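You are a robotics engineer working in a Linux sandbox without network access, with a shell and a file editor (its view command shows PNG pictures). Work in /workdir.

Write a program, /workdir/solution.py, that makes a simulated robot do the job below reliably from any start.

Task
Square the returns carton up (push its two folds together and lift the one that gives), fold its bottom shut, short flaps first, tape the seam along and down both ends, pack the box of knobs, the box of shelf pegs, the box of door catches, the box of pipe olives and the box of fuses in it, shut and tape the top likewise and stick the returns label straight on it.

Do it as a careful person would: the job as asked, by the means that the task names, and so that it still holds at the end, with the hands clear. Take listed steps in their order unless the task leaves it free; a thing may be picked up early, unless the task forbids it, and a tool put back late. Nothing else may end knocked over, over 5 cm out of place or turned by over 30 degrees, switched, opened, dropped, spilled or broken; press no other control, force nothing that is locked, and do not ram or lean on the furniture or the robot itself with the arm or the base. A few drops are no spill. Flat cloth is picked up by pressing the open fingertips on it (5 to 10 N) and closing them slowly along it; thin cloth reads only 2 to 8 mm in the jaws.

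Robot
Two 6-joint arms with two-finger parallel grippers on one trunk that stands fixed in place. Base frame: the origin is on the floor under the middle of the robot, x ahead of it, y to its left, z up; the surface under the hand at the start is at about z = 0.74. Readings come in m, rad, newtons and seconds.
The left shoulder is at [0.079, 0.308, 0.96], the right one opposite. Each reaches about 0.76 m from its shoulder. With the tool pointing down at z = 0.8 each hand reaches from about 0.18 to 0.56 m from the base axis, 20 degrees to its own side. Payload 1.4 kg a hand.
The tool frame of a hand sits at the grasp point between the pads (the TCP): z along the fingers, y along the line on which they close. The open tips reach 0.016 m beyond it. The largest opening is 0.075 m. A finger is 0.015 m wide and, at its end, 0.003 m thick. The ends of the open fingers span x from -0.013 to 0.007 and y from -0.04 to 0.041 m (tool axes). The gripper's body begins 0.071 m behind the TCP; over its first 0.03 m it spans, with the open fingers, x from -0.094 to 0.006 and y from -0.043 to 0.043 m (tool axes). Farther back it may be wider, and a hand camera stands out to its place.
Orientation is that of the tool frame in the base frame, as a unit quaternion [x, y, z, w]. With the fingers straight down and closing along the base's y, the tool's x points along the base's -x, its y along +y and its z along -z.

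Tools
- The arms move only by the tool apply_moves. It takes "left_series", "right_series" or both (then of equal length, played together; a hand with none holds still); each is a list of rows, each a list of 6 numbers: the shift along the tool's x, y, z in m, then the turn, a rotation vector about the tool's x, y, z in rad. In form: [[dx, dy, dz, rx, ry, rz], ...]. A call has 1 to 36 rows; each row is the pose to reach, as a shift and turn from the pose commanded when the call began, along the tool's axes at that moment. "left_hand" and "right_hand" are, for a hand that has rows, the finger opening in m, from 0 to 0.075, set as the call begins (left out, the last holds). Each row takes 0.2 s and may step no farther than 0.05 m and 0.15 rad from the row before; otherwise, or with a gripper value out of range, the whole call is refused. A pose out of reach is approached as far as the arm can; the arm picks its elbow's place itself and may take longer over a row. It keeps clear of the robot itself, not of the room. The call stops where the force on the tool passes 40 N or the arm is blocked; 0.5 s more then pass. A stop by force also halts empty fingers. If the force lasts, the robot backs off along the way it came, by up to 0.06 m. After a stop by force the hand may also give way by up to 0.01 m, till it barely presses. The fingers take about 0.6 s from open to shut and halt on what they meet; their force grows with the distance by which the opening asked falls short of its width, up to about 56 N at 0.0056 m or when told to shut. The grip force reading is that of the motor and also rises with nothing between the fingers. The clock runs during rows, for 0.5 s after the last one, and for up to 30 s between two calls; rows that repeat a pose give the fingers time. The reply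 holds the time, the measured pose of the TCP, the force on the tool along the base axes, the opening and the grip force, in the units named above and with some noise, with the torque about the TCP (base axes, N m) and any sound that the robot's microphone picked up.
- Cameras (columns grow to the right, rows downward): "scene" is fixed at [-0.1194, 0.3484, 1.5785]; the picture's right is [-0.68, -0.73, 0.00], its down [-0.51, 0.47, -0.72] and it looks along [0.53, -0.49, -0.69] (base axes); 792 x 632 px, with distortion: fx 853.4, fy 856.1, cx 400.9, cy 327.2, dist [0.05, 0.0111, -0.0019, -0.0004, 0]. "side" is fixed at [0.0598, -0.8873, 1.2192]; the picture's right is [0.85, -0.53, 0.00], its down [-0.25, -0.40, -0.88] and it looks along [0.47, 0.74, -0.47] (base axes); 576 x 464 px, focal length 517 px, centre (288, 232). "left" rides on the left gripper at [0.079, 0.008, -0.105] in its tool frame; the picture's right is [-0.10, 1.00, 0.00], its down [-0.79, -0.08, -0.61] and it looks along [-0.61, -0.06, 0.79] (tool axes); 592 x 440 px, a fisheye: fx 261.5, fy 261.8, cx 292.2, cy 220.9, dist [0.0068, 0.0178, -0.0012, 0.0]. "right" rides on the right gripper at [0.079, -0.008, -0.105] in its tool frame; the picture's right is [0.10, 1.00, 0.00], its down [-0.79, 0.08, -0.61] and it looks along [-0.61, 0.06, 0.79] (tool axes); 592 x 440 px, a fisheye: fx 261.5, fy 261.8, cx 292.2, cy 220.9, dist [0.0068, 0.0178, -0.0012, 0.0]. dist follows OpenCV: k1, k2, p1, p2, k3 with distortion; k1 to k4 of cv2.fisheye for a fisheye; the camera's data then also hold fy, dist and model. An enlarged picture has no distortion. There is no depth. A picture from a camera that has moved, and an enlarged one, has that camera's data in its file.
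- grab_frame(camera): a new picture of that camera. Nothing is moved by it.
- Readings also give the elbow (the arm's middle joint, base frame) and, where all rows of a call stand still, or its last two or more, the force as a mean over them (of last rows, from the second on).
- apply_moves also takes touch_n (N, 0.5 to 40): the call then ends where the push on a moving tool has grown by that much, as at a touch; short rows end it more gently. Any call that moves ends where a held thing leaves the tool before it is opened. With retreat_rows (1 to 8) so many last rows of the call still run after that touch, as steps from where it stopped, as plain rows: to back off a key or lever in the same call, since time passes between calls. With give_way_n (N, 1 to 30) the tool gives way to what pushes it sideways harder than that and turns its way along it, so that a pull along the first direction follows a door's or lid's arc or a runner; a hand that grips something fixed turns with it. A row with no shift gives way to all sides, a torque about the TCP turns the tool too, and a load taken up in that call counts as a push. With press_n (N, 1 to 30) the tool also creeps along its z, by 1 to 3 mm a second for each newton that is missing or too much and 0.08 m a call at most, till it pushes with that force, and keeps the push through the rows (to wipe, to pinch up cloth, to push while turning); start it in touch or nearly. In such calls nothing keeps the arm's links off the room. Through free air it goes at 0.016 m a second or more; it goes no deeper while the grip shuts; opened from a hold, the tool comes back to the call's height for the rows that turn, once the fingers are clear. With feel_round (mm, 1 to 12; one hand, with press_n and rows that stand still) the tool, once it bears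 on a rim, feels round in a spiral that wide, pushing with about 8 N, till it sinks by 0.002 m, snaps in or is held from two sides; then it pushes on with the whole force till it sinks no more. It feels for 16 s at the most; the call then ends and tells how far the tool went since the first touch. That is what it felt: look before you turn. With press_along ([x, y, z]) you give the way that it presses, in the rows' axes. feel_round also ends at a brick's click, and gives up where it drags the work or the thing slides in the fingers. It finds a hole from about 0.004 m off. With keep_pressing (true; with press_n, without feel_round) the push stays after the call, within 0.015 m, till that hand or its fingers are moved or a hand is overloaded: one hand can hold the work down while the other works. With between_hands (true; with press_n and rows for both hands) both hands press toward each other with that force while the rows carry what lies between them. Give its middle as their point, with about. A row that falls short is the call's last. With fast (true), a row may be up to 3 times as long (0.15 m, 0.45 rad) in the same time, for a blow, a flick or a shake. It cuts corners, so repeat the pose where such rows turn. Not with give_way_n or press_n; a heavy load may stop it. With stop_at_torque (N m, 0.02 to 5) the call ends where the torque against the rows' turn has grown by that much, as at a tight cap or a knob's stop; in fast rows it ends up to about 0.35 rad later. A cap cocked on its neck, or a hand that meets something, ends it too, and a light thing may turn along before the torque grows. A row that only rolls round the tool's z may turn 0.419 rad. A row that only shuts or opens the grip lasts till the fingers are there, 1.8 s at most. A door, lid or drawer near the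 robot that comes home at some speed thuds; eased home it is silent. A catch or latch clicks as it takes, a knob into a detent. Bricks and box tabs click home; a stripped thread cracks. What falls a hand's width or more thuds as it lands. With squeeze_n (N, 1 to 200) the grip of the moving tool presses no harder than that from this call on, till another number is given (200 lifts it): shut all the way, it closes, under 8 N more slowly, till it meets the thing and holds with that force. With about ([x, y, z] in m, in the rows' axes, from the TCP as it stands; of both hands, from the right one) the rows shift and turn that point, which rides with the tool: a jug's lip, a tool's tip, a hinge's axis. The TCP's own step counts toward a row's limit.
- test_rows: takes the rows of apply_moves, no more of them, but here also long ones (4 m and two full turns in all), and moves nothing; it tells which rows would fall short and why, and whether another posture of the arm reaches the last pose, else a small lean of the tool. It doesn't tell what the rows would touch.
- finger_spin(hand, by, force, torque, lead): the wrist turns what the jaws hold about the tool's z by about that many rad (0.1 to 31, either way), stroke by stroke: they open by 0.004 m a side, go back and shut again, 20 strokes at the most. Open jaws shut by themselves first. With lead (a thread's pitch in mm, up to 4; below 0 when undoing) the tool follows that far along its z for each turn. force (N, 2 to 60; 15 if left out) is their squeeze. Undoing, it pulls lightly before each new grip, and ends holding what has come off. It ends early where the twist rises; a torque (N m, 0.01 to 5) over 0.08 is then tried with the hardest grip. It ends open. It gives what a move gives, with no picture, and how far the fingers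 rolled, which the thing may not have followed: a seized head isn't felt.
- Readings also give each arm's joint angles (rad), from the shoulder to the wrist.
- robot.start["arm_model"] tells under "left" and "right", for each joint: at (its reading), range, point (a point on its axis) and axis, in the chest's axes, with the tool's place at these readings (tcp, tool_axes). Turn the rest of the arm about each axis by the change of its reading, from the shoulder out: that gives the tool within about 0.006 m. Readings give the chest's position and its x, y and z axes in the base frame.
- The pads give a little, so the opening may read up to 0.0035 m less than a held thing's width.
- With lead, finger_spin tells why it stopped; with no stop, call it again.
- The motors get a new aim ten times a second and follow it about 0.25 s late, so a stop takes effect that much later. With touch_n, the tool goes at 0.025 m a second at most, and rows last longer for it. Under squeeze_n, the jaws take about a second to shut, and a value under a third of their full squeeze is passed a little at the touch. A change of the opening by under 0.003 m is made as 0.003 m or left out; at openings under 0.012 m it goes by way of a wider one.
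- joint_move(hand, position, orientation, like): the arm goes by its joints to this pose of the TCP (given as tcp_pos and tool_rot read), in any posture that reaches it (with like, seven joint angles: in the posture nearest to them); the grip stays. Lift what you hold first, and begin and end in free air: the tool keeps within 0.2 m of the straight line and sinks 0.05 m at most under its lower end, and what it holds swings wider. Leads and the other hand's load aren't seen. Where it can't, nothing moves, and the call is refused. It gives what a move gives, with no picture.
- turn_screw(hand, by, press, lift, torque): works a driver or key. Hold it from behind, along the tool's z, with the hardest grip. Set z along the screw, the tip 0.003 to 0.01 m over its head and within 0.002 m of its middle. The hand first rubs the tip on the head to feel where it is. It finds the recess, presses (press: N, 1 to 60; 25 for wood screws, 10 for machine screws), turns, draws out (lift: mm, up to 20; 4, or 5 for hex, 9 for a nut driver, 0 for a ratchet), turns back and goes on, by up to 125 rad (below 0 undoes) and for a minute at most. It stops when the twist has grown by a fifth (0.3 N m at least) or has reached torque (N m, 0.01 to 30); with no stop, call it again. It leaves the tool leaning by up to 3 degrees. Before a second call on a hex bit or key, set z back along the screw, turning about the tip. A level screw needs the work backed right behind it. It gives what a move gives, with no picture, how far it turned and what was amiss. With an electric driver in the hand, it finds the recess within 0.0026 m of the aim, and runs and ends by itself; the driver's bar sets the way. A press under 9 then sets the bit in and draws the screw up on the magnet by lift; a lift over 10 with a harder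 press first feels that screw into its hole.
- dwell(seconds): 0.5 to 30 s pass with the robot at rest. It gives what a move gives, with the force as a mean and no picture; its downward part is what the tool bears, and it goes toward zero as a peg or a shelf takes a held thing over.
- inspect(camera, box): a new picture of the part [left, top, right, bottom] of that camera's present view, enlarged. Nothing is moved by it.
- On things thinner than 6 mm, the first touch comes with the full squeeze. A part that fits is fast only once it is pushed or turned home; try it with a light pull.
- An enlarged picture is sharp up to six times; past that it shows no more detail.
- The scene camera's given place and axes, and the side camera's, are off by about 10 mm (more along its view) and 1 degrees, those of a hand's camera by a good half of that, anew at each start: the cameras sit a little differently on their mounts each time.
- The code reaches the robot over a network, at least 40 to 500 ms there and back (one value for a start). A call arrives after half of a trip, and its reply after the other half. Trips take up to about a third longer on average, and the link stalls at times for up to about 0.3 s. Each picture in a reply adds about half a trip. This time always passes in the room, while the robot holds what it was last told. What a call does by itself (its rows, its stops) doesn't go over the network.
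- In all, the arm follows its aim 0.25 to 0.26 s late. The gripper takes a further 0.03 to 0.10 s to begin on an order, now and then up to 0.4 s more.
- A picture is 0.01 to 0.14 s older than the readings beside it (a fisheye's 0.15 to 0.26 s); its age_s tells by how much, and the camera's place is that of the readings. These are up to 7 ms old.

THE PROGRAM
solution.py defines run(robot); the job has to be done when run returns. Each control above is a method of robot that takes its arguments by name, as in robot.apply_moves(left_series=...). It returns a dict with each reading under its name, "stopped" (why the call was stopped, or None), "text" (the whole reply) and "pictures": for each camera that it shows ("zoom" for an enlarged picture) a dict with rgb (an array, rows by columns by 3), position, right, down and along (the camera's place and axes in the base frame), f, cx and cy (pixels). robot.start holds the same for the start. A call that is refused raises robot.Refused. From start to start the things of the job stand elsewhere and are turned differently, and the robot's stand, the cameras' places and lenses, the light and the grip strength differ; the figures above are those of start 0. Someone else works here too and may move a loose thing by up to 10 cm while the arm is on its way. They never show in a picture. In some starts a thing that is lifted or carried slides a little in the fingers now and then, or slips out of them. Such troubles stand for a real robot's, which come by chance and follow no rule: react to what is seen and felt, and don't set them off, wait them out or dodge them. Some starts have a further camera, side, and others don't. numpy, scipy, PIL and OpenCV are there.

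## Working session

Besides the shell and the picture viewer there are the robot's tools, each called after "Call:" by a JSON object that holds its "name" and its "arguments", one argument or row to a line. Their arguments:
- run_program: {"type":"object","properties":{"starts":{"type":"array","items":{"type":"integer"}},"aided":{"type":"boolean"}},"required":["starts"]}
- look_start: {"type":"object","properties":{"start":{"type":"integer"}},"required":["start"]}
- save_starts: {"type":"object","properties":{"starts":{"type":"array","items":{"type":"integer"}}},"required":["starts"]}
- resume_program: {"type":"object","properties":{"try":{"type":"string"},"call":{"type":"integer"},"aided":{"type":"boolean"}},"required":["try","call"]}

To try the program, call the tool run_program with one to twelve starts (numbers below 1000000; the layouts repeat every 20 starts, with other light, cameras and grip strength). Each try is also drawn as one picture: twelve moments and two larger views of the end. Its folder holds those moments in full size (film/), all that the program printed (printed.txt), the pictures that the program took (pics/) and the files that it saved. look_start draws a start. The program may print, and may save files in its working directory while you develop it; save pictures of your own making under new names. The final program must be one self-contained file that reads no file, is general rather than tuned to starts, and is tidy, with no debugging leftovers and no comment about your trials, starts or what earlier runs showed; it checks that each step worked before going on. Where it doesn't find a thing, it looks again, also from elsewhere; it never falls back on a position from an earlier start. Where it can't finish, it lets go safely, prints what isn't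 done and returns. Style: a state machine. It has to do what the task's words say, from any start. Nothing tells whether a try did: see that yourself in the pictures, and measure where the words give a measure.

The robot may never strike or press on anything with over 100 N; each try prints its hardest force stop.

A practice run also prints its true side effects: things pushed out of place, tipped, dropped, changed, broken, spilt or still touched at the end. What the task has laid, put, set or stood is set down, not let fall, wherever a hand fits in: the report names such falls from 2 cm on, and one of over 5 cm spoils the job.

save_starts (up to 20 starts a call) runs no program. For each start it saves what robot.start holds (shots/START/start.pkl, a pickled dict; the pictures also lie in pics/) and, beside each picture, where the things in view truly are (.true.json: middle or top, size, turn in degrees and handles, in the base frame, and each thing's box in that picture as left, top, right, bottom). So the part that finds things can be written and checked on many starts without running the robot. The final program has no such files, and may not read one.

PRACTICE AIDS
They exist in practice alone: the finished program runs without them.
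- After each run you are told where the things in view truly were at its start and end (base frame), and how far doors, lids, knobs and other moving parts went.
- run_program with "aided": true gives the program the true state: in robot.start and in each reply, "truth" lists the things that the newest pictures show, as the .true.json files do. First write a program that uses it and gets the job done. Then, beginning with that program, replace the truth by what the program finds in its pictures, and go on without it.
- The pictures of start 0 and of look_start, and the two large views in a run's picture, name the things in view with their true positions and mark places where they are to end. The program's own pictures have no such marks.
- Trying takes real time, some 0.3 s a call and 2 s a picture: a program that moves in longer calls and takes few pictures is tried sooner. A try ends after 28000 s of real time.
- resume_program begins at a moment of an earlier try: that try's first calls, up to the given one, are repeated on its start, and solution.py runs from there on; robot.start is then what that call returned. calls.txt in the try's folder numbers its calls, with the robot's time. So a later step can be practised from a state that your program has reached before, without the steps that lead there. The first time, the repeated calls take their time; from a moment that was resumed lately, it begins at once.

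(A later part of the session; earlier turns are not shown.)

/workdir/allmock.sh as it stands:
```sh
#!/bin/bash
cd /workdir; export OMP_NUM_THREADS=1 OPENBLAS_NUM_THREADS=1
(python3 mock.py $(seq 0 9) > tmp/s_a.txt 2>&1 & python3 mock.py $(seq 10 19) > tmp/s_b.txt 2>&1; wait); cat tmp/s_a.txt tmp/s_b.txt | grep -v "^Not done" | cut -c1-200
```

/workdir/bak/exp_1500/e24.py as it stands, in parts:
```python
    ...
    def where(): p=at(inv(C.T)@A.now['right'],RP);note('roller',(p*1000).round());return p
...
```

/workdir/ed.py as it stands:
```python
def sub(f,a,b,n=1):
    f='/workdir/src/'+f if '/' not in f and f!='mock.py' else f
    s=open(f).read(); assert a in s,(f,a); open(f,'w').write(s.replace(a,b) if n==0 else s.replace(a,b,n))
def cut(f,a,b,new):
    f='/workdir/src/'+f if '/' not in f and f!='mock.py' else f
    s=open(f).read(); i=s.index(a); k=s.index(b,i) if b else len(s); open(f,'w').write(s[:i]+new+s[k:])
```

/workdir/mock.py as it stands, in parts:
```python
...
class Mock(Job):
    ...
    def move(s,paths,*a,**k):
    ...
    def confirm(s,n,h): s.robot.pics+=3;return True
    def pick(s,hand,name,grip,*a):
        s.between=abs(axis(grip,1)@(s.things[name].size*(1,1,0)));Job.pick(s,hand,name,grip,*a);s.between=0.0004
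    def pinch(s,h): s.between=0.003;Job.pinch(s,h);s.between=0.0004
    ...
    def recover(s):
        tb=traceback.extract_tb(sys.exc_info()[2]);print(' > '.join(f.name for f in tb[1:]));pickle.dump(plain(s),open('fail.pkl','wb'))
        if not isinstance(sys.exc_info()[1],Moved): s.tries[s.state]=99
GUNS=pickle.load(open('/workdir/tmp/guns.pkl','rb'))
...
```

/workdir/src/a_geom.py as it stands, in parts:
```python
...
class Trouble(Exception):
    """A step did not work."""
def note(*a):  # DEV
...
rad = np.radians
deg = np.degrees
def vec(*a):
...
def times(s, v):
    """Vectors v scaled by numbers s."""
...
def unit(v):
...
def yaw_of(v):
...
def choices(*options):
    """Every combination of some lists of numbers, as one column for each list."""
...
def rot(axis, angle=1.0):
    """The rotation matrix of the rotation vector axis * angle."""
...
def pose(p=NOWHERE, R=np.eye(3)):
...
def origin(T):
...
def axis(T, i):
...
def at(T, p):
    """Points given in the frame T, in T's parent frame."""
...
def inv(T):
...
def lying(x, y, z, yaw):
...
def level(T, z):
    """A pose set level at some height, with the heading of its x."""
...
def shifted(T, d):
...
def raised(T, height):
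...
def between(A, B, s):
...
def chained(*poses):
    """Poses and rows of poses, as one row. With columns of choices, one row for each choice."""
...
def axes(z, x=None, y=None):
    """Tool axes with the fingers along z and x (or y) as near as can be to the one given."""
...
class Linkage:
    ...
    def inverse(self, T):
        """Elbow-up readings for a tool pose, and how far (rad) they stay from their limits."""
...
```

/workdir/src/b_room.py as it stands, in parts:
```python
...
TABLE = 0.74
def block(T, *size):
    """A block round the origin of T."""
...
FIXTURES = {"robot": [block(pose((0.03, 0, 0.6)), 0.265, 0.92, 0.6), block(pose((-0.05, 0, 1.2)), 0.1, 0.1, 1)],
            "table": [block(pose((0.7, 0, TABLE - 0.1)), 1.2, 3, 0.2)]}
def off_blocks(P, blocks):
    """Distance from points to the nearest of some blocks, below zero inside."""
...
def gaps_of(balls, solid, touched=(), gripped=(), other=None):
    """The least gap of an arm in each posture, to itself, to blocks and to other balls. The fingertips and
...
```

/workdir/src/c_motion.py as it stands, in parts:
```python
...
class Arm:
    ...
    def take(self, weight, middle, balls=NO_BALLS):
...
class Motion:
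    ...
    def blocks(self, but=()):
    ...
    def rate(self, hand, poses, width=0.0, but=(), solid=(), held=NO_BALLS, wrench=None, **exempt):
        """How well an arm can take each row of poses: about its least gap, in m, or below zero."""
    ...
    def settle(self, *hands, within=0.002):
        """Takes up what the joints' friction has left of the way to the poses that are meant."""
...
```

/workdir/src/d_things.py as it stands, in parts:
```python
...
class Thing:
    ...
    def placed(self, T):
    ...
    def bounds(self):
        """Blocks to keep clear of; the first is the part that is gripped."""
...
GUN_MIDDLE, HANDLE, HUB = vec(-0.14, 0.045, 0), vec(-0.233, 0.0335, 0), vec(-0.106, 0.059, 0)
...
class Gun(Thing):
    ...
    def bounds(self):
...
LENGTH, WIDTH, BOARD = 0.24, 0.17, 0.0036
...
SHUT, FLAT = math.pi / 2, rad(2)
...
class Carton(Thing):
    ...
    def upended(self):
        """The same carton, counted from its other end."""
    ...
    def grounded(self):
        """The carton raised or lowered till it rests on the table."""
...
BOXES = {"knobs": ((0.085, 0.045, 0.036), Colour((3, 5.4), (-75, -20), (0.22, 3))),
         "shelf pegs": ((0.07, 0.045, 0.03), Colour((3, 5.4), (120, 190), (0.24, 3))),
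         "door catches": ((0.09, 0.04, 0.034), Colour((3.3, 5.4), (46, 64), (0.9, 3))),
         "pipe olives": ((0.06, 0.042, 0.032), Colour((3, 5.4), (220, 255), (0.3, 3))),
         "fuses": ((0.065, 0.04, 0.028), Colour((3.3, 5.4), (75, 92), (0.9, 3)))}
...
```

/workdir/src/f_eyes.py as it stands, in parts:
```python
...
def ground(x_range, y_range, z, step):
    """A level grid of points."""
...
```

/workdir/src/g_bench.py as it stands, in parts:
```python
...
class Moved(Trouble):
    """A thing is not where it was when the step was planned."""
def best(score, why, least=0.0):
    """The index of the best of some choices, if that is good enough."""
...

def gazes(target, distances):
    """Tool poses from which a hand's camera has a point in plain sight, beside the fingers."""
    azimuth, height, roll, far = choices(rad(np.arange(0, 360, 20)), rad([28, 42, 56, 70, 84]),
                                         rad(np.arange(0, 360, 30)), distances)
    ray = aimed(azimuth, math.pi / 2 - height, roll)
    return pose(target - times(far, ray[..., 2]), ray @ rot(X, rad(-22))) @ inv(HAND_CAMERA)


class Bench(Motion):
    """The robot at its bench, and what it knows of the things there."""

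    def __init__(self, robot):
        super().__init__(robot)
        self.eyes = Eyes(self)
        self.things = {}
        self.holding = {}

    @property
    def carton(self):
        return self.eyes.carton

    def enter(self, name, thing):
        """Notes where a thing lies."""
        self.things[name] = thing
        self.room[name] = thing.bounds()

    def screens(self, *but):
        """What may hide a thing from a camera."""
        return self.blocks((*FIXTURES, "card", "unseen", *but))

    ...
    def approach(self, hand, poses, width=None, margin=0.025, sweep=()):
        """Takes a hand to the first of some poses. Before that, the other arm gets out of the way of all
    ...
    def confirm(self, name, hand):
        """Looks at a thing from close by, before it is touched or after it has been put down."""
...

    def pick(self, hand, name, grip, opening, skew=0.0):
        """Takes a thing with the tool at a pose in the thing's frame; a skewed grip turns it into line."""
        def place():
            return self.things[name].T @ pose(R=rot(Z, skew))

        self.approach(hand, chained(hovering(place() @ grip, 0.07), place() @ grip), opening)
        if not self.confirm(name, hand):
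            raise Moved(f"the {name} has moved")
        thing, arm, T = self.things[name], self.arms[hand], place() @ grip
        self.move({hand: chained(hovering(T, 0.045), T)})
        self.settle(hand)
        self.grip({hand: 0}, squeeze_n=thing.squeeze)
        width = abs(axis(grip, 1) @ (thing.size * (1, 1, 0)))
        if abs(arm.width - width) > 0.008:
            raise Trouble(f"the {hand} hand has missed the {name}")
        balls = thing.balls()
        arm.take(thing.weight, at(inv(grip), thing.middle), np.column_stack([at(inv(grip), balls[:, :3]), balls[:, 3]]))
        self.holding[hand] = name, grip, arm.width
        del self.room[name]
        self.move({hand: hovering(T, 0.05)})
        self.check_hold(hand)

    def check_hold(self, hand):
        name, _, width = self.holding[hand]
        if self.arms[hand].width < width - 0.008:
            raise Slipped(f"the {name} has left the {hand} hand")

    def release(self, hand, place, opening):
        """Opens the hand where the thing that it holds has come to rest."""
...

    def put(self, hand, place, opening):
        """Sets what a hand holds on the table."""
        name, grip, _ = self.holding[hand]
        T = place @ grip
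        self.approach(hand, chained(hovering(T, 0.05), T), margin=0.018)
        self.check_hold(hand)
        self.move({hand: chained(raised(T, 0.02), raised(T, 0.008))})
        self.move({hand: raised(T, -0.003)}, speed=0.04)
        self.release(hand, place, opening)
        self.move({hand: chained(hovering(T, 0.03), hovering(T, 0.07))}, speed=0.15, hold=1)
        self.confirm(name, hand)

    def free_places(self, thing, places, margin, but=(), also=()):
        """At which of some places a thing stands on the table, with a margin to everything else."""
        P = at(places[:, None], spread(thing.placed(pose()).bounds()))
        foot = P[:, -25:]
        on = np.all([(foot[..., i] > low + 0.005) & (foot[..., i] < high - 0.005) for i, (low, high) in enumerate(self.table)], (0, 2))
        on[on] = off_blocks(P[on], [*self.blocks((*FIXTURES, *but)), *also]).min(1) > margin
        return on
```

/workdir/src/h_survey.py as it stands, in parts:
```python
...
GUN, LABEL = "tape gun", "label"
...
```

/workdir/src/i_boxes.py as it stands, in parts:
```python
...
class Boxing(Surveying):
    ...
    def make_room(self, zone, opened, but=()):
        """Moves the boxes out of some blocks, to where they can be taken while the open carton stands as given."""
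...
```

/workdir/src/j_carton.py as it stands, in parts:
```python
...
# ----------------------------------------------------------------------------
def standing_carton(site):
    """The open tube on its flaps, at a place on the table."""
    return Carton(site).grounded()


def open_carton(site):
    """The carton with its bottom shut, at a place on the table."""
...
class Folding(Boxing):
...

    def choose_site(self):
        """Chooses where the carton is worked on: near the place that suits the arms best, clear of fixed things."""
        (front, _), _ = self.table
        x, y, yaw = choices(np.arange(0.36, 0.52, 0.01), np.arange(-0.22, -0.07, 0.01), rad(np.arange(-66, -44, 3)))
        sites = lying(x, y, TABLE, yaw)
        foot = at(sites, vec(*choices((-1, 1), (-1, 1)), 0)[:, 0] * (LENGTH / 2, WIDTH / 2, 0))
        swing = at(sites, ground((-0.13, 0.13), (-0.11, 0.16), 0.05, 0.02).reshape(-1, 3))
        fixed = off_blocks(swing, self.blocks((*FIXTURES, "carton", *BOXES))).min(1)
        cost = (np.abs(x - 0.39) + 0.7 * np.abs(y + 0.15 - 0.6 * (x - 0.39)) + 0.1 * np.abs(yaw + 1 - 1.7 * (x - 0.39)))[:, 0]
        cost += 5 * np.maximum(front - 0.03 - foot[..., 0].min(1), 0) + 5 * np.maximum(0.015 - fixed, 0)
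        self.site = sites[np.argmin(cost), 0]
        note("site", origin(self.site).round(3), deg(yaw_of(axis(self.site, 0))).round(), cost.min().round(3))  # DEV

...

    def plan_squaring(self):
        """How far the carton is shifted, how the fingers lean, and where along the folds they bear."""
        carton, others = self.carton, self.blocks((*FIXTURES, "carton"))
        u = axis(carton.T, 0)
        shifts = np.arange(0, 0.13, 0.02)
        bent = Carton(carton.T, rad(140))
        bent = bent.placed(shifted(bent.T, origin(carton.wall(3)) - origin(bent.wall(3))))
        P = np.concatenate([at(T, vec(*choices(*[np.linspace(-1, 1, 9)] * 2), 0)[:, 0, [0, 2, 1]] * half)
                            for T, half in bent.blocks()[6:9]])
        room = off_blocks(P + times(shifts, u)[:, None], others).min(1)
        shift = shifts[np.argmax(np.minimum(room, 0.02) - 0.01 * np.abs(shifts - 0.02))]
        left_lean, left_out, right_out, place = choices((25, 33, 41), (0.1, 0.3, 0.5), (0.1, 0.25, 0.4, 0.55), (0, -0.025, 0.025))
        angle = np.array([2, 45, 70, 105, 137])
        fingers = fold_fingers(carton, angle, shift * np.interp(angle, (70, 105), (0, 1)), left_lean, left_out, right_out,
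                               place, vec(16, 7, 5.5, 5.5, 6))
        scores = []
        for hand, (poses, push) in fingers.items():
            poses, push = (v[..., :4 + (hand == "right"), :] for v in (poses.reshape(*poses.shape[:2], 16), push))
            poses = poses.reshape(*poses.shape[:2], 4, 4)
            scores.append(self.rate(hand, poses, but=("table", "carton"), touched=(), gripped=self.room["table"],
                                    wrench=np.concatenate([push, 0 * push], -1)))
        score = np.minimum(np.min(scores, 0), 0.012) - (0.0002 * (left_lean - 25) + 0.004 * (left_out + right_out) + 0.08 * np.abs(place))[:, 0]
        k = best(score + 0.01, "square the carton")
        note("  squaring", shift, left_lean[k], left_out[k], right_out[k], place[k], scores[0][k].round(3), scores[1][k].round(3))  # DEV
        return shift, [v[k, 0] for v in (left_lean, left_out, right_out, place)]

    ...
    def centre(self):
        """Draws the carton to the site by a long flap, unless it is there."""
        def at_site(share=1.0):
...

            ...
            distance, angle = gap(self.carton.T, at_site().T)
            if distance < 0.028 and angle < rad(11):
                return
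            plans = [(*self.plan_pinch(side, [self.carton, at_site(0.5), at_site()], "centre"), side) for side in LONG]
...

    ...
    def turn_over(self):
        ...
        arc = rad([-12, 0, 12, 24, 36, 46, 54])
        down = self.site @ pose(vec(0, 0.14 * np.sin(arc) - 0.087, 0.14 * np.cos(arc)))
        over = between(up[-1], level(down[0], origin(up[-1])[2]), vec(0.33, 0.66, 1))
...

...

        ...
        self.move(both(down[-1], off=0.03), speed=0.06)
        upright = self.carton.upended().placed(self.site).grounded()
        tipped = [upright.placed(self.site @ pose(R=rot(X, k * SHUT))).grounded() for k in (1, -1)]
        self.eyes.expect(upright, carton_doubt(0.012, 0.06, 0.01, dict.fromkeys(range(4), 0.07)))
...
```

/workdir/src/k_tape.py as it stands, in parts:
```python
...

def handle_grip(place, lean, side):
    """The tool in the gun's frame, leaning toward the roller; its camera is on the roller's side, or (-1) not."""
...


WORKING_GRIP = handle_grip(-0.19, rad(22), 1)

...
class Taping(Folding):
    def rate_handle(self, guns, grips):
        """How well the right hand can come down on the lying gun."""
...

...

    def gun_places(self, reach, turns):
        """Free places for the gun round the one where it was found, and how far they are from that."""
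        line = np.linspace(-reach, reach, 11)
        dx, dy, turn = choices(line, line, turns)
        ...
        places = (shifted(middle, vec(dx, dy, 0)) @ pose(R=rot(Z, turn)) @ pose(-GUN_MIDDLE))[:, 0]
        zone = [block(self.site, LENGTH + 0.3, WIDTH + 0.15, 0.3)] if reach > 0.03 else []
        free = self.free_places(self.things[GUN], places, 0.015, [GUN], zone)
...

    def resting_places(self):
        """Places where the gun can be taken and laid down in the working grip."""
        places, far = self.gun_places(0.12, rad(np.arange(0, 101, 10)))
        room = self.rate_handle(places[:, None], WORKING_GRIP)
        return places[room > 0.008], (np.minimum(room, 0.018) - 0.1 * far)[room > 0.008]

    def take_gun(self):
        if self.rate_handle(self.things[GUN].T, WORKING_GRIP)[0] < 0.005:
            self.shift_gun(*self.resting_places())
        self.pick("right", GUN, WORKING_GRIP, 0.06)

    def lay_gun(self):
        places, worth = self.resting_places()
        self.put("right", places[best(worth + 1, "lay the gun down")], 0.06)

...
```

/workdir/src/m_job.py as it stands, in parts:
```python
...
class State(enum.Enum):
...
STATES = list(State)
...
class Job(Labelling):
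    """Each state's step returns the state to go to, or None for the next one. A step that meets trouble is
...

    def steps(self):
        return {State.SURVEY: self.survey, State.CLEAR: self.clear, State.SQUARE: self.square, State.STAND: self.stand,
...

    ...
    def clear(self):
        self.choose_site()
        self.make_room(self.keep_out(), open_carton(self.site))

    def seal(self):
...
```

```bash
cd /workdir && cat src/f_eyes.py src/e_sight.py
```

```text
# ----------------------------------------------------------------------------
# Knowing where things are. One Kalman filter holds the errors of both arms and of the fixed cameras,
# and the carton, which is what they are measured by.
# ----------------------------------------------------------------------------
SPAN = {"left": slice(0, 17), "right": slice(17, 34), "scene": slice(34, 40), "side": slice(40, 46)}
CARTON = slice(46, 61)
ARM_DOUBT = np.concatenate([[0.01] * 3, [0.015] * 2, rad([1, 1, 1, 4, 2, 4]), [0.006] * 3, [0.01] * 3])
CAMERA_DOUBT = vec(0.012, 0.012, 0.012, 0.015, 0.015, 0.015)
HAND_PLAY = vec(0.0015, 0.0015, 0.0015, 0.004, 0.004, 0.004)


def doubt(shift, turn, height=0.001, tilt=0.004):
    """How far off a pose may be."""
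    return vec(shift, shift, height, tilt, tilt, turn)


def carton_doubt(shift, turn, shear=0.02, flaps=None, **more):
    """How far off the carton may be; flaps tells it for some of those at its upper end."""
    return np.concatenate([doubt(shift, turn, **more), [shear], [(flaps or {}).get(side, 0.03) for side in range(4)], [0.02] * 4])


def nudge_between(A, B):
    return np.concatenate([origin(B) - origin(A), rotvec(B[..., :3, :3] @ np.swapaxes(A[..., :3, :3], -1, -2))], -1)


def ground(x_range, y_range, z, step):
    """A level grid of points."""
    xs, ys = (np.arange(low, high + 1e-6, step) for low, high in (x_range, y_range))
    return vec(xs[:, None], ys, z)


def mosaic(views, P, colour, blocks=()):
    """How much of a colour the views see at each of some points, and how many views see it."""
    total, count = np.zeros((2, *P.shape[:-1]))
    for view in views:
        tones, seen = view.sample(P, blocks)
        total, count = total + colour(tones) * seen, count + seen
    return total / (count + 0.2), count


class Eyes:
    def __init__(self, motion):
        self.motion, self.arms = motion, motion.arms
        self.errors = np.zeros(CARTON.start)
        self.cov = np.diag(np.concatenate([ARM_DOUBT, ARM_DOUBT, CAMERA_DOUBT, CAMERA_DOUBT, np.zeros(15)]) ** 2)
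        self.carton = None
        pictures = motion.robot.start["pictures"]
        self.fixed = {name: self.view(pictures[name], name) for name in ("scene", "side") if name in pictures}
        if self.fixed.get("side") and getattr(motion.robot, "no_side", False): del self.fixed["side"]  # DEV

    def take(self, camera, P=None):
        """A new view; with some points, an enlarged one that holds them."""
        if P is None:
            reply = self.motion.robot.grab_frame(camera=camera)
        else:
            whole = self.aligned(self.fixed[camera])
            uv = whole.project(P)
            middle = np.clip((uv.min(0) + uv.max(0)) / 2, 0, whole.size)
            half = whole.size * np.clip((np.ptp(uv, axis=0) / whole.size).max() / 2 + 0.06, 0.1, 0.5)
            middle = np.clip(middle, half, whole.size - half)
            reply = self.motion.robot.inspect(camera=camera, box=[int(v) for v in (*middle - half, *middle + half)])
        self.truth = {t["name"]: t for t in reply.get("truth", [])}  # DEV
        return self.view(next(iter(reply["pictures"].values())), camera)

    def view(self, picture, camera):
        view = View(picture, camera)
        view.arms = {hand: (arm.joints, arm.width, arm.held) for hand, arm in self.arms.items()}
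        if camera in HANDS:
            view.mounted = inv(self.arms[camera].reported) @ view.given
        view.call = self.motion.calls()  # DEV
        return self.aligned(view)

    @staticmethod
    def camera(view, errors):
        if view.camera in HANDS:
            return Linkage(view.camera, errors).camera(view.arms[view.camera][0], view.mounted)
        return nudged(view.given, errors)

    def aligned(self, view):
        """The view with its camera, and the robot in it, where they are now thought to have been."""
        view.T = self.camera(view, self.errors[SPAN[view.camera]])
        balls = {hand: np.column_stack(self.arms[hand].linkage.balls(*state)) for hand, state in view.arms.items()}
        view.screen = np.vstack([np.delete(b, CAMERA, 0) if hand == view.camera else b for hand, b in balls.items()])
        return view

    def expect(self, carton, sigma):
        """Says where the carton should be now, and how far off that may be."""
        self.carton = carton
        self.cov[CARTON], self.cov[:, CARTON] = 0, 0
        self.cov[CARTON, CARTON] = np.diag(sigma ** 2)
        self.motion.room["carton"] = carton.blocks()

    def loosen(self, sigma):
        self.cov[CARTON, CARTON] += np.diag(sigma ** 2)

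    def fit(self, views, others=(), **options):
        """The carton fitted to some views, without yet being believed."""
        M = np.zeros((6 * len(views) + 15, len(self.cov)))
        M[-15:, CARTON] = np.eye(15)
        play = np.zeros(len(M))
        for i, view in enumerate(map(self.aligned, views)):
            errors = self.errors[SPAN[view.camera]]
            moved = np.array([self.camera(view, errors + 1e-5 * e) for e in np.eye(len(errors))])
            M[6 * i:6 * i + 6, SPAN[view.camera]] = nudge_between(view.T, moved).T / 1e-5
            play[6 * i:6 * i + 6] = HAND_PLAY * (1 if view.camera in HANDS else 0.15)
        cov = M @ self.cov @ M.T + np.diag(play ** 2 + 1e-11)
        fit = Fit(views, self.carton, cov, others, **options)
        fit.M, fit.cov = M, cov
        return fit

    def believe(self, fit):
        spread = self.cov @ fit.M.T
        self.errors = self.errors + (spread @ np.linalg.solve(fit.cov, fit.change))[:CARTON.start]
        told = np.linalg.solve(np.eye(len(fit.cov)) + fit.information @ fit.cov, fit.information)
        self.cov -= spread @ (told + told.T) @ spread.T / 2
        self.carton = fit.thing
        self.motion.room["carton"] = self.carton.blocks()
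        for hand, arm in self.arms.items():
            arm.linkage = Linkage(hand, self.errors[SPAN[hand]])

    def pin(self):
        """Lets the carton's present place and heading define the frame that everything is counted in."""
        known = CARTON.start + np.array([0, 1, 5])
        self.cov -= self.cov[:, known] @ np.linalg.solve(self.cov[np.ix_(known, known)], self.cov[known])

    def gains(self, hand, Q):
        """How much a look from each of some postures would tell of an arm's errors."""
        errors = self.errors[SPAN[hand]]
        moved = np.array([Linkage(hand, errors + 1e-5 * e).camera(Q) for e in np.eye(17)])
        M = np.moveaxis(nudge_between(Linkage(hand, errors).camera(Q), moved) / 1e-5 / (2 * HAND_PLAY), 0, -1)
        return np.linalg.slogdet(np.eye(6) + M @ self.cov[SPAN[hand], SPAN[hand]] @ np.swapaxes(M, 1, 2))[1]

    def refine(self, thing, views, sigma, others=(), **options):
        """A thing other than the carton, fitted to the views that show it best."""
        P = corners(thing.blocks())
        worth = [view.sample(P, others)[1].mean() ** 2 * math.sqrt(view.f[0]) / norm(origin(view.T) - P.mean(0)) for view in views]
        views = [views[i] for i in np.argsort(worth)[::-1][:3]]
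        play = [HAND_PLAY * (0.4 if view.camera in HANDS else 1) for view in views]
        return Fit(views, thing, np.diag(np.concatenate([*play, sigma]) ** 2), others, **options)

    def locate(self, thing, views, x_range, y_range, others=()):
        """Finds a thing by its colour within some bounds, at its height and turned any way; or None."""
        step, z = 0.005, origin(thing.T)[2]
        P = ground(x_range, y_range, z, step)
        shown = mosaic(views, P, thing.colour, others)[0]
        blobs = ndimage.gaussian_filter(shown, 0.018 / step) - ndimage.gaussian_filter(shown, 0.06 / step)
        peaks = np.flatnonzero((blobs == ndimage.maximum_filter(blobs, 13)) & (blobs > max(0.01, 0.3 * blobs.max())))
        centred = thing.placed(pose(-thing.heart))
        body = np.concatenate([at(T, np.hstack(choices(*[np.linspace(-0.9, 0.9, 6)] * 2, [0])) * half)
                               for T, half in centred.blocks()[:2]])
        line = np.arange(-8, 9) * step
        dx, dy, yaw = choices(line, line, np.arange(0, thing.period, rad(10)))
        cells = np.moveaxis(at(lying(dx, dy, 0, yaw), body)[..., :2] / step + 50, -1, 0)
        fits = []
        for x, y, _ in P.reshape(-1, 3)[peaks[np.argsort(-blobs.flat[peaks])[:3]]]:
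            patch = np.array([ground((x - 0.25, x + 0.25), (y - 0.25, y + 0.25), z + k * thing.size[2], step) for k in (-0.4, 0.4)])
            cover = ndimage.map_coordinates(mosaic(views, patch, thing.surface, others)[0].mean(0), cells, order=1).mean(1)
            for _ in range(4):
                k = int(np.argmax(cover))
                guess = thing.placed(lying(x + dx[k, 0], y + dy[k, 0], z, yaw[k, 0]) @ centred.T)
                fits.append(self.refine(guess, views, doubt(0.006, 0.12), others, starts=(16, 4)))
                cover[((np.hypot(dx - dx[k], dy - dy[k]) < 0.016) & (np.abs(wrap(yaw - yaw[k], thing.period)) < 0.4))[:, 0]] = 0
            if max(fit.share for fit in fits) > 0.65:
                break
        best = max(fits, key=lambda fit: (fit.share - 0.2) * math.sqrt(fit.count), default=None)
        if best:
            best = self.refine(best.thing, views, doubt(0.003, 0.06), others, starts=(16, 1))
        self.last = best  # DEV
        return thing.placed(level(best.thing.T, z)) if best and best.count >= 12 and best.share > 0.33 else None


# ----------------------------------------------------------------------------
# Pictures, and the outlines of things in them.
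# ----------------------------------------------------------------------------
TONES = np.array([[1 / 3, 1, 0.5], [1 / 3, -1, 0.5], [1 / 3, 0, -1]], np.float32)
EDGES = [(a, b, sa, sb) for a, b in ((0, 1), (1, 2), (0, 2)) for sa in (-1, 1) for sb in (-1, 1)]


class View:
    """A picture and its camera. Its tones are brightness, redness and yellowness, as logarithms; the last two
    give a colour's hue and strength."""

    def __init__(self, picture, camera):
        self.camera = camera
        R = np.column_stack([picture[key] for key in ("right", "down", "along")])
        self.T = self.given = pose(picture["position"], Rotation.from_matrix(R).as_matrix())
        self.f = vec(picture["f"], picture.get("fy", picture["f"]))
        self.centre = vec(picture["cx"], picture["cy"])
        self.fisheye = picture.get("model") == "fisheye"
        self.dist = np.array(picture.get("dist", np.zeros(5)), float)
        self.size = vec(*picture["rgb"].shape[1::-1])
        self.tone = np.log(cv2.GaussianBlur(picture["rgb"].astype(np.float32), (0, 0), 0.7) + 8) @ TONES
        self.screen = NO_BALLS
        self.rgb = picture["rgb"]  # DEV

    def project(self, P):
        x, y, z = np.moveaxis((P - origin(self.T)) @ self.T[:3, :3], -1, 0)
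        k = self.dist
        if self.fisheye:
            r = np.hypot(x, y) + 1e-12
            t = np.arctan2(r, z)
            s = t * (1 + t * t * (k[0] + t * t * (k[1] + t * t * (k[2] + t * t * k[3])))) / r
            a, b = x * s, y * s
        else:
            a, b = x / np.maximum(z, 1e-3), y / np.maximum(z, 1e-3)
            r2 = np.minimum(a * a + b * b, 1.5)
            s = 1 + r2 * (k[0] + r2 * (k[1] + r2 * k[4]))
            a, b = a * s + 2 * k[2] * a * b + k[3] * (r2 + 2 * a * a), b * s + k[2] * (r2 + 2 * b * b) + 2 * k[3] * a * b
        return np.stack([a, b], -1) * self.f + self.centre

    def inside(self, uv, margin=3):
        ok = (uv > margin).all(-1) & (uv < self.size - 1 - margin).all(-1)
        if self.fisheye:
            ok &= norm(uv - self.centre) < self.size[0] / 2 - 8 - margin
        return ok

    def read(self, uv):
        """The tones at some places."""
        flat = np.ascontiguousarray(uv.reshape(-1, 2), np.float32)
        rows = np.resize(flat, (len(flat) // 1000 + 1, 1000, 2))
        out = cv2.remap(self.tone, rows, None, cv2.INTER_LINEAR, borderMode=cv2.BORDER_REPLICATE)
        return out.reshape(-1, 3)[:len(flat)].reshape(*uv.shape[:-1], 3)

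    def hidden(self, P, blocks=(), slack=0.003):
        """Which points lie behind the robot or behind one of some blocks."""
        eye = origin(self.T)
        far = norm(P - eye)
        rays = (P - eye) / far[:, None]
        to = self.screen[:, :3] - eye
        ahead = rays @ to.T
        out = ((ahead > 0) & (ahead < far[:, None]) & (dot(to, to) - ahead ** 2 < self.screen[:, 3] ** 2)).any(1)
        for T, half in blocks:
            start, way = (eye - origin(T)) @ T[:3, :3], rays @ T[:3, :3] + 1e-12
            a, b = (-half - start) / way, (half - start) / way
            enter, leave = np.minimum(a, b).max(1), np.maximum(a, b).min(1)
            out |= (enter + 2e-4 < leave) & (enter > 0) & (enter < far - slack)
        return out

    def sample(self, P, blocks=()):
        """The tones at some points, and which of those are in sight."""
        uv = self.project(P)
        return self.read(uv), self.inside(uv) & ~self.hidden(P.reshape(-1, 3), blocks).reshape(P.shape[:-1])

    def ridges(self, reach):
        """For eight directions, how much more of an edge lies within some pixels of each place than is usual there."""
        smooth = cv2.GaussianBlur(self.tone, (0, 0), 1.0)
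        gx, gy = (cv2.Sobel(smooth, cv2.CV_32F, k, 1 - k) / 8 for k in (1, 0))
        xx, xy, yy = (cv2.GaussianBlur(dot(a, b), (0, 0), 1.5) for a, b in ((gx, gx), (gx, gy), (gy, gy)))
        out = []
        for angle in np.arange(8) * math.pi / 4:
            across = np.maximum(0, (xx - yy) * math.cos(angle) + 2 * xy * math.sin(angle) - 0.6 * (xx + yy))
            near = cv2.dilate(across / (0.4 * (xx + yy) + 1e-4), np.ones((2 * reach + 1,) * 2))
            out.append(near - cv2.blur(near, (8 * reach + 1,) * 2))
        return np.array(out)


def rim(half, eye, step):
    """Points of a drum's rim on the end that faces an eye, with the ways along the rim and into the drum."""
    out = heading(np.linspace(0, 2 * math.pi, max(12, int(6.3 * half[0] / step)), endpoint=False))
    return out * half[0] + Z * half[2] * np.sign(eye[2]), np.cross(Z, out), -out


def contour(half, eye, step, seamless):
    """Points of a block's outline as an eye sees it, with the ways along the outline and into the block."""
    found = []
    for a, b, sa, sb in EDGES:
        c = 3 - a - b
        n = int(2 * half[c] / step + 0.3)
        if (sa * eye[a] > half[a]) != (sb * eye[b] > half[b]) and half[c] > 0.004 \
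                and not seamless[2 * a + (sa > 0)] and not seamless[2 * b + (sb > 0)]:
            edge = np.zeros((3, n, 3))
            edge[0, :, a], edge[0, :, b], edge[1, :, c] = sa * half[a], sb * half[b], 1
            edge[2] = -edge[0] / math.hypot(half[a], half[b])
            edge[0, :, c] = ((np.arange(n) + 0.5) * 2 / max(n, 1) - 1) * half[c]
            found.append(edge)
    return np.concatenate(found + [np.zeros((3, 0, 3))], 1)


class Outline:
    """Points on the edges of a thing that a camera sees, with the normals that point off the thing."""

    def __init__(self, view, thing, others=(), spacing=9):
        blocks, seamless, found = thing.blocks(), thing.seamless(), []
        for i, (T, half) in enumerate(blocks):
            eye = (origin(view.T) - origin(T)) @ T[:3, :3]
            step = min(max(0.004, spacing * norm(eye) / min(view.f[0], 1000)), half.max() / 3)
            found.append(rim(half, eye, step) if i in thing.round else contour(half, eye, step, seamless[i]))
        part = np.concatenate([np.full(len(edges[0]), i) for i, edges in enumerate(found)])
        local, ahead, inward = (np.concatenate(v) for v in zip(*found))
        T = np.array([T for T, _ in blocks])[part]
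        P = at(T, local)
        uv = view.project(P)
        normal = unit(view.project(P + 1e-3 * along(T, ahead)) - uv)[:, ::-1] * (1, -1)
        normal = times(-np.sign(dot(view.project(P + 1e-3 * along(T, inward)) - uv, normal) + 1e-12), normal)
        solid = [b for i, b in enumerate(blocks) if i not in thing.round]
        keep = view.inside(uv) & ~view.hidden(P, [*solid, *others])
        self.view, self.thing = view, thing
        self.part, self.local, self.P, self.uv, self.normal = (v[keep] for v in (part, local, P, uv, normal))
        self.scale = view.f[0] / norm(self.P - origin(view.T))
        self.blur = np.hypot(0.6, 0.0008 * self.scale)

    def slopes(self, changes):
        """How many pixels each point moves off the thing as the camera is nudged, and as the thing's parts change."""
        g = columns(*(dot(self.view.project(self.P + 1e-5 * e) - self.uv, self.normal) / 1e-5 for e in (X, Y, Z)))
        camera = -np.hstack([g, np.cross(self.P - origin(self.view.T), g)])
        return camera, dot(at(changes[:, self.part], self.local), g).T

    def steps(self, reach):
        """For each point, the likeliest steps in the picture across its edge: how far off they lie and their weights."""
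        pitch = np.maximum(0.7, 0.0005 * self.scale)
        n = int(np.clip(np.max(reach / pitch, initial=0), 6, 90)) + 6
        across = np.arange(-n, n + 1) * pitch[:, None]
        line = self.uv[:, None] + across[..., None] * self.normal[:, None]
        tangent = self.normal[:, ::-1] * (1, -1) * pitch[:, None]
        tones = np.mean([self.view.read(line + k * tangent[:, None]) for k in (-5, -2.5, 0, 2.5, 5)], 0)
        slope = norm(ndimage.gaussian_filter1d(tones, 1.1, axis=1, order=1) * (1, 1.5, 1.5))
        low, mid, high = slope[:, 5:-7], slope[:, 6:-6], slope[:, 7:-5]
        place = across[:, 6:-6] + pitch[:, None] * np.clip((high - low) / (2 * (2 * mid - low - high) + 1e-9), -0.5, 0.5)
        beside = ndimage.uniform_filter1d(tones, 3, axis=1)
        weight = (mid > low) & (mid >= high) & self.view.inside(line[:, 6:-6])
        weight = weight * mid ** 2 / (mid ** 2 + 0.014 ** 2)
        weight = weight * self.thing.likeness(beside[:, 2:-10], beside[:, 10:-2], self.part[:, None])
        best = np.argsort(-weight, axis=1)[:, :6]
        return np.take_along_axis(place, best, 1), np.take_along_axis(weight, best, 1)

    def met(self, slack=1.0):
        """How well each point lies on a step in the picture."""
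        place, weight = self.steps(3 * slack * self.blur)
        return (weight * np.exp(-0.5 * (place / (1.3 * slack * self.blur[:, None])) ** 2)).max(1)


def evidence(met):
    """How much some points of an outline speak for it (above zero) or against it."""
    return float(np.log((met + 0.1) / 0.35).sum())


def consensus(J, place, weight, blur, mean, cov, starts):
    """The change that brings most points of an outline onto steps in the pictures, from several first guesses.
    Also gives what the pictures tell of that change, as an information matrix."""
    values, vectors = np.linalg.eigh(cov)
    root = (vectors * np.sqrt(np.maximum(values, 0)))[:, values > 1e-12]
    A, base = J @ root, J @ mean
    n = root.shape[1]
    z = np.random.default_rng(0).normal(size=(starts, n)) * np.linspace(0.3, 1.5, starts)[:, None]
    z[0] = np.linalg.lstsq(root, -mean, rcond=None)[0]
    spread = norm(A) * (0.5 if starts > 1 else 0)
    pairs = (A[:, :, None] * A[:, None, :]).reshape(len(A), n * n)
    for width in (1, 0.7, 0.5, 0.35, 0.25, 0.17, 0.1, 0.05, 0, 0, 0, 0):
        sigma = np.hypot(1.3 * blur, width * spread)
        off = (place - (z @ A.T + base)[..., None]) / sigma[:, None]
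        met = weight * np.exp(-0.5 * np.minimum(off * off, 50))
        share = met / (met.sum(2, keepdims=True) + 0.08)
        trust = 0.25 * share.sum(2) / sigma ** 2
        aim = dot(share, place) / (share.sum(2) + 1e-9) - base
        z = np.linalg.solve((trust @ pairs).reshape(-1, n, n) + np.eye(n), ((trust * aim) @ A)[..., None])[..., 0]
        if width == 0.17 and starts > 24:
            z = z[np.argsort(0.5 * dot(z, z) - 0.25 * np.log(1 + met.max(2) / 0.08).sum(1))[:starts // 2]]
    k = int(np.argmax(0.25 * np.log(1 + met.max(2) / 0.08).sum(1) - 0.5 * dot(z, z)))
    return mean + root @ z[k], (J.T * trust[k]) @ J


class Fit:
    """A thing fitted to its outlines in some views. The covariance is that of six nudges for each view's camera
    and then of the thing's own changes."""

    def __init__(self, views, thing, cov, others=(), starts=(40, 8, 1), first=None):
        cameras, n = [view.T for view in views], 6 * len(views)
        self.change = np.zeros(len(cov)) if first is None else np.concatenate([np.zeros(n), first])
        for count, share in zip(starts + (0,), (1, 0.4, 0.1, 0)[-len(starts) - 1:]):
            self.thing = thing.moved(self.change[n:])
            for i, view in enumerate(views):
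                view.T = nudged(cameras[i], self.change[6 * i:])
            outlines = [Outline(view, self.thing, others) for view in views]
            if not count:
                break
            parts = np.array([[T for T, _ in thing.moved(self.change[n:] + 1e-5 * e).blocks()]
                              for e in np.eye(len(cov) - n + 1, len(cov) - n)])
            rows = []
            for i, outline in enumerate(outlines):
                J = np.zeros((len(outline.uv), len(cov)))
                J[:, 6 * i:6 * i + 6], J[:, n:] = outline.slopes((parts[:-1] - parts[-1]) / 1e-5)
                rows.append((J, *outline.steps(3 * share * np.sqrt(dot(J @ cov, J))), outline.blur))
            step, self.information = consensus(*map(np.concatenate, zip(*rows)), -self.change, cov, count)
            self.change = self.change + step
        self.met = [outline.met() for outline in outlines]
        self.part = np.concatenate([outline.part for outline in outlines])
        self.count = len(self.part)
        self.share = float((np.concatenate(self.met) > 0.3).sum() / max(self.count, 1))
        self.evidence = evidence(np.concatenate(self.met))
        self.cameras = [view.T for view in views]  # DEV
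        for view, T in zip(views, cameras):
            view.T = T


def search(views, thing, reach, turns, count=5):
    """The likeliest few places for a thing within some reach of where it is, turned about the vertical."""
    line = np.arange(-reach, reach + 1e-6, 0.01)
    shifts = np.hstack([*choices(line, line), np.zeros((len(line) ** 2, 1))])
    score = np.zeros((len(turns), len(shifts)))
    for view in views:
        ridges = view.ridges(int(np.clip(0.008 * view.f[0] / norm(origin(view.T) - origin(thing.T)), 3, 12)))
        screen, view.screen = view.screen, NO_BALLS
        for k, turn in enumerate(turns):
            outline = Outline(view, thing.placed(nudged(thing.T, vec(0, 0, 0, 0, 0, turn))), spacing=24)
            uv = view.project(outline.P + shifts[:, None])
            way = np.round(yaw_of(outline.normal) * 8 / math.pi).astype(int) % 8
            u, v = np.moveaxis(np.clip(uv, 0, view.size - 1).astype(int), -1, 0)
            score[k] += (ridges[way, v, u] * view.inside(uv)).sum(1)
        view.screen = screen
    cube = score.reshape(len(turns), len(line), len(line))
    peaks = np.flatnonzero(cube == ndimage.maximum_filter(cube, 3))
    best = zip(*np.unravel_index(peaks[np.argsort(-score.flat[peaks])[:count]], score.shape))
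    return [thing.placed(nudged(thing.T, np.append(shifts[i], (0, 0, turns[k])))) for k, i in best]
```

```bash
cd /workdir && cat > tmp/e1.py <<'E'
from ed import *
# sites
cut('j_carton.py','    def choose_site(self):','    def plan_squaring(self):','''    def choose_site(self, ideal):
        """A place for the carton near the ideal ones (a table of x, y and heading), clear of fixed things."""
        (front, _), _ = self.table
        xs, ys, yaws = ideal
        x, y, yaw = choices(xs[0] + np.arange(-0.03, 0.1, 0.005), ys[0] + np.arange(-0.07, 0.07, 0.005), np.arange(-66, -40, 3))
        sites = lying(x, y, TABLE, rad(yaw))
        foot = at(sites, vec(*choices((-1, 1), (-1, 1)), 0)[:, 0] * (LENGTH / 2, WIDTH / 2, 0))
        swing = at(sites, ground((-0.13, 0.13), (-0.11, 0.16), 0.05, 0.02).reshape(-1, 3))
        fixed = off_blocks(swing, self.blocks((*FIXTURES, "carton", *BOXES))).min(1)
        cost = (np.abs(x - xs[0]) + 0.7 * np.abs(y - np.interp(x, xs, ys)) + 0.002 * np.abs(yaw - np.interp(x, xs, yaws)))[:, 0]
        cost += 5 * np.maximum(front - 0.03 - foot[..., 0].min(1), 0) + 5 * np.maximum(0.015 - fixed, 0)
        site = sites[np.argmin(cost), 0]
        note("site", origin(site).round(3), deg(yaw_of(axis(site, 0))).round(), cost.min().round(3))  # DEV
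        return site

    def keep_out(self):
        """Where no box may lie while the carton is squared, stood up and turned over."""
        wall = level(self.carton.wall(3) @ pose(R=rot(X, -SHUT)), TABLE)
        way = between(wall @ pose((0.03, 0.03, 0)), self.bottom_site, np.linspace(0.3, 1, 4))
        return [block(wall @ pose((-LENGTH / 2 - 0.02, 0, 0)), 0.05, 0.07, 0.2), *(block(T, 0.26, 0.19, 0.2) for T in way),
                block(wall @ pose((LENGTH / 2 + WIDTH + 0.03, -0.05, 0)), 0.1, 0.25, 0.2),
                block(self.bottom_site @ pose((0, 0.02, 0)), 0.28, 0.25, 0.2), block(self.top_site, 0.29, 0.23, 0.2),
                block(self.bottom_site @ pose((0.15, 0, 0)), 0.2, 0.2, 0.2)]

''')
sub('j_carton.py','''def standing_carton(site):''','''BOTTOM_SITES = (0.39, 0.47), (-0.15, -0.1), (-57, -49)
TOP_SITES = (0.448, 0.48), (-0.155, -0.145), (-54, -45)


def standing_carton(site):''')
sub('j_carton.py','''            if distance < 0.028 and angle < rad(11):
''','''            if max(distance, 0.15 * angle) < (0.012 if self.tries[self.state] else 0.028):
''')
sub('j_carton.py','''        down = self.site @ pose(vec(0, 0.14''','''        down = self.top_site @ pose(vec(0, 0.14''')
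sub('j_carton.py','''        upright = self.carton.upended().placed(self.site).grounded()
        tipped = [upright.placed(self.site @''','''        upright = self.carton.upended().placed(self.top_site).grounded()
        tipped = [upright.placed(self.top_site @''')
sub('m_job.py','''        self.choose_site()
        self.make_room(self.keep_out(), open_carton(self.site))
''','''        self.bottom_site, self.top_site = self.choose_site(BOTTOM_SITES), self.choose_site(TOP_SITES)
        self.make_room(self.keep_out(), open_carton(self.top_site))
''')
sub('m_job.py','''    def steps(self):''','''    @property
    def site(self):
        return self.top_site if STATES.index(self.state) >= STATES.index(State.TURN) else self.bottom_site

    def steps(self):''')
# pick / put
cut('g_bench.py','    def pick(self, hand','    def check_hold','''    def grasp(self, hand, name, grip, opening, skew=0.0):
        """Grips a thing with the tool at a pose in the thing's frame; a skewed grip turns it into line."""
        def place():
            return self.things[name].T @ pose(R=rot(Z, skew)) @ grip

        self.approach(hand, chained(over(place(), 0.07), place()), opening)
        if not self.confirm(name, hand):
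            raise Moved(f"the {name} has moved")
        thing, arm = self.things[name], self.arms[hand]
        self.move({hand: chained(over(place(), 0.045), place())})
        self.settle(hand)
        self.grip({hand: 0}, squeeze_n=thing.squeeze)
        across, size = np.abs(axis(grip, 1)), 2 * thing.bounds()[0][1]
        if not size[np.argmax(across)] - 0.008 < arm.width < across @ size + 0.008:
            raise Trouble(f"the {hand} hand has missed the {name}")
        balls = thing.balls()
        arm.take(thing.weight, at(inv(grip), thing.middle), np.column_stack([at(inv(grip), balls[:, :3]), balls[:, 3]]))
        self.holding[hand] = name, grip, arm.width
        del self.room[name]

    def pick(self, hand, name, grip, opening, skew=0.0):
        self.grasp(hand, name, grip, opening, skew)
        self.move({hand: over(self.arms[hand].goal, 0.05)})
        self.check_hold(hand)

''')
cut('g_bench.py','    def put(self, hand','    def free_places','''    def put(self, hand, place, opening):
        """Carries what a hand holds to a place on the table and leaves it there."""
        T = place @ self.holding[hand][1]
        self.approach(hand, chained(over(T, 0.05), T), margin=0.018)
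        self.check_hold(hand)
        self.move({hand: chained(raised(T, 0.02), raised(T, 0.008))})
        self.leave(hand, place, opening)

    def leave(self, hand, place, opening):
        name, grip, _ = self.holding[hand]
        self.move({hand: raised(place @ grip, -0.003)}, speed=0.04)
        self.release(hand, place, opening)
        self.move({hand: over(place @ grip, vec(0.03, 0.07))}, speed=0.15, hold=1)
        self.confirm(name, hand)

''')
sub('g_bench.py','''def gazes(''','''def over(T, by):
    """The same, but in the plane of the jaws."""
    up = Z - times(axis(T, 1) @ Z, axis(T, 1))
    return shifted(T, times(by, unit(up - axis(T, 2))))


def gazes(''')
# gun
cut('k_tape.py','def handle_grip','WORKING_GRIP =','''def handle_grip(place, lean, side, cant=0.0):
    """The tool in the gun's frame, leaning toward the roller and canted round the handle.
    Its camera is on the roller's side, or (-1) on the other."""
    R = rot(X, cant) @ axes(vec(np.sin(lean), 0, -np.cos(lean)), x=times(side, X))
    return pose(vec(place, HANDLE[1], 0.008 * np.abs(cant) - 0.002), R)


HANDLE_OPENING = 0.054
''')
cut('k_tape.py','    def rate_handle','    def gun_places','''    def rate_handle(self, poses):
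        """How well the right hand can come down on the lying gun in each of some poses."""
        return self.rate("right", chained(over(poses, 0.07), poses), HANDLE_OPENING, ("table", GUN), gripped=self.room["table"])

    def shift_gun(self, places, worth):
        """Carries the gun close over the table, in whatever grip serves, to the best of some places."""
        def way(place, share):
            return between(self.things[GUN].T @ pose(HANDLE), place @ pose(HANDLE), share) @ pose(-HANDLE)

        place, lean, side, cant = choices((-0.195, -0.235, -0.275), rad([-22, -10, 0, 10, 22, 34, 46]), (1, -1), rad([0, -12, -26, -40]))
        grips, gun, arm = handle_grip(place, lean, side, cant), self.things[GUN], self.arms["right"]
        picks = self.rate_handle(gun.T @ grips)
        picks[gaps_of(arm.balls(arm.linkage.inverse(gun.T @ grips[:, 0])[0], 0.02), [], gripped=gun.bounds()) < -0.008] = -1
        ease = np.minimum(picks, 0.015) + (0.2 * place + 0.05 * cant - 0.003 * np.abs(lean))[:, 0]
        plans = [(-1,)]
        for i in [i for i in np.argsort(-ease) if picks[i] > 0.003][:12]:
            room = np.minimum(self.rate_handle(places[:, None] @ grips[i]),
                              self.rate("right", way(places[:, None], vec(0.25, 0.5, 0.75)) @ grips[i], 0.02, ("table", GUN)))
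            score = np.where(room > 0.003, ease[i] + np.minimum(room, 0.015) + worth + 1, -1)
            plans.append((score.max(initial=-1), i, np.argmax(np.append(score, -1))))
        _, i, k = plans[best(np.array([plan[0] for plan in plans]), "shift the gun")]
        note("  gun to", origin(places[k]).round(3), deg(yaw_of(axis(places[k], 0))).round(), place[i], deg(lean[i]), side[i], deg(cant[i]))  # DEV
        self.grasp("right", GUN, grips[i, 0], HANDLE_OPENING)
        poses = raised(way(places[k], np.linspace(0, 1, 9)) @ grips[i, 0], 0.012)
        self.move({"right": poses}, speed=0.08, turn=0.5, hold=1)
        self.leave("right", places[k], HANDLE_OPENING)

''')
sub('k_tape.py','''        places, far = self.gun_places(0.12, rad(np.arange(0, 101, 10)))
        room = self.rate_handle(places[:, None], WORKING_GRIP)
''','''        places, far = self.gun_places(0.22, rad(np.arange(0, 101, 10)))
        room = self.rate_handle(places[:, None] @ WORKING_GRIP)
''')
sub('k_tape.py','np.linspace(-reach, reach, 11)','np.linspace(-reach, reach, 15)')
cut('k_tape.py','    def take_gun','    def lay_gun','''    def take_gun(self):
        for _ in range(3):
            if self.rate_handle(self.things[GUN].T @ WORKING_GRIP[None, None])[0] < 0.004:
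                self.shift_gun(*self.resting_places())
        self.pick("right", GUN, WORKING_GRIP, HANDLE_OPENING)

''')
sub('k_tape.py','"lay the gun down")], 0.06)','"lay the gun down")], HANDLE_OPENING)')
sub('k_tape.py','zone = [block(self.site, LENGTH + 0.3, WIDTH + 0.15, 0.3)] if reach > 0.03 else []','zone = [block(site, LENGTH + 0.3, WIDTH + 0.15, 0.3) for site in (self.bottom_site, self.top_site) if reach > 0.03]')
sub('mock.py','''    def pick(s,hand,name,grip,*a):
        s.between=abs(axis(grip,1)@(s.things[name].size*(1,1,0)));Job.pick(s,hand,name,grip,*a);s.between=0.0004''','''    def grasp(s,hand,name,grip,*a):
        s.between=np.abs(axis(grip,1))@(2*s.things[name].bounds()[0][1]);Job.grasp(s,hand,name,grip,*a);s.between=0.0004''')
sub('mock.py',"if not isinstance(sys.exc_info()[1],Moved): s.tries[s.state]=99","s.tries[s.state]=99")
E
python3 tmp/e1.py 2>&1 || PYTHONPATH=. python3 tmp/e1.py; ./allmock.sh; grep -h "gun to" tmp/mock/{0,1,4,6,12,19}/trace.txt
```

```text
0 The carton is packed, taped and labelled.
1 While trying to put the tape gun back: the arms can't shift the gun.
stow_gun > shift_gun > best
2 The carton is packed, taped and labelled.
3 The carton is packed, taped and labelled.
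4 While trying to tape the top: the arms can't tape the carton where it stands.
seal > tape > best
5 The carton is packed, taped and labelled.
6 The carton is packed, taped and labelled.
7 The carton is packed, taped and labelled.
8 The carton is packed, taped and labelled.
9 The carton is packed, taped and labelled.
10 The carton is packed, taped and labelled.
11 While trying to tape the top: the arms can't tape the carton where it stands.
seal > tape > best
12 While trying to put the tape gun back: the arms can't shift the gun.
stow_gun > shift_gun > best
13 The carton is packed, taped and labelled.
14 The carton is packed, taped and labelled.
15 The carton is packed, taped and labelled.
16 The carton is packed, taped and labelled.
17 While trying to make room for the carton: there is no way to move the fuses aside.
clear > make_room
18 The carton is packed, taped and labelled.
19 The carton is packed, taped and labelled.
  gun to [ 0.628 -0.645  0.769] 23.0 [-0.195] [34.] [-1] [0.]
  gun to [ 0.655 -0.696  0.769] 3.0 [-0.195] [34.] [-1] [0.]
  gun to [ 0.668 -0.6    0.769] 27.0 [-0.195] [46.] [-1] [-26.]
  gun to [ 0.599 -0.678  0.769] 16.0 [-0.195] [34.] [-1] [0.]
  gun to [ 0.677 -0.578  0.769] 29.0 [-0.195] [22.] [1] [-26.]
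  gun to [ 0.762 -0.618  0.769] 21.0 [-0.235] [34.] [1] [0.]
  gun to [ 0.601 -0.69   0.769] 19.0 [-0.235] [46.] [-1] [-26.]
  gun to [ 0.668 -0.52   0.769] 37.0 [-0.195] [0.] [1] [-12.]
  gun to [ 0.703 -0.571  0.769] 29.0 [-0.195] [22.] [1] [0.]
```

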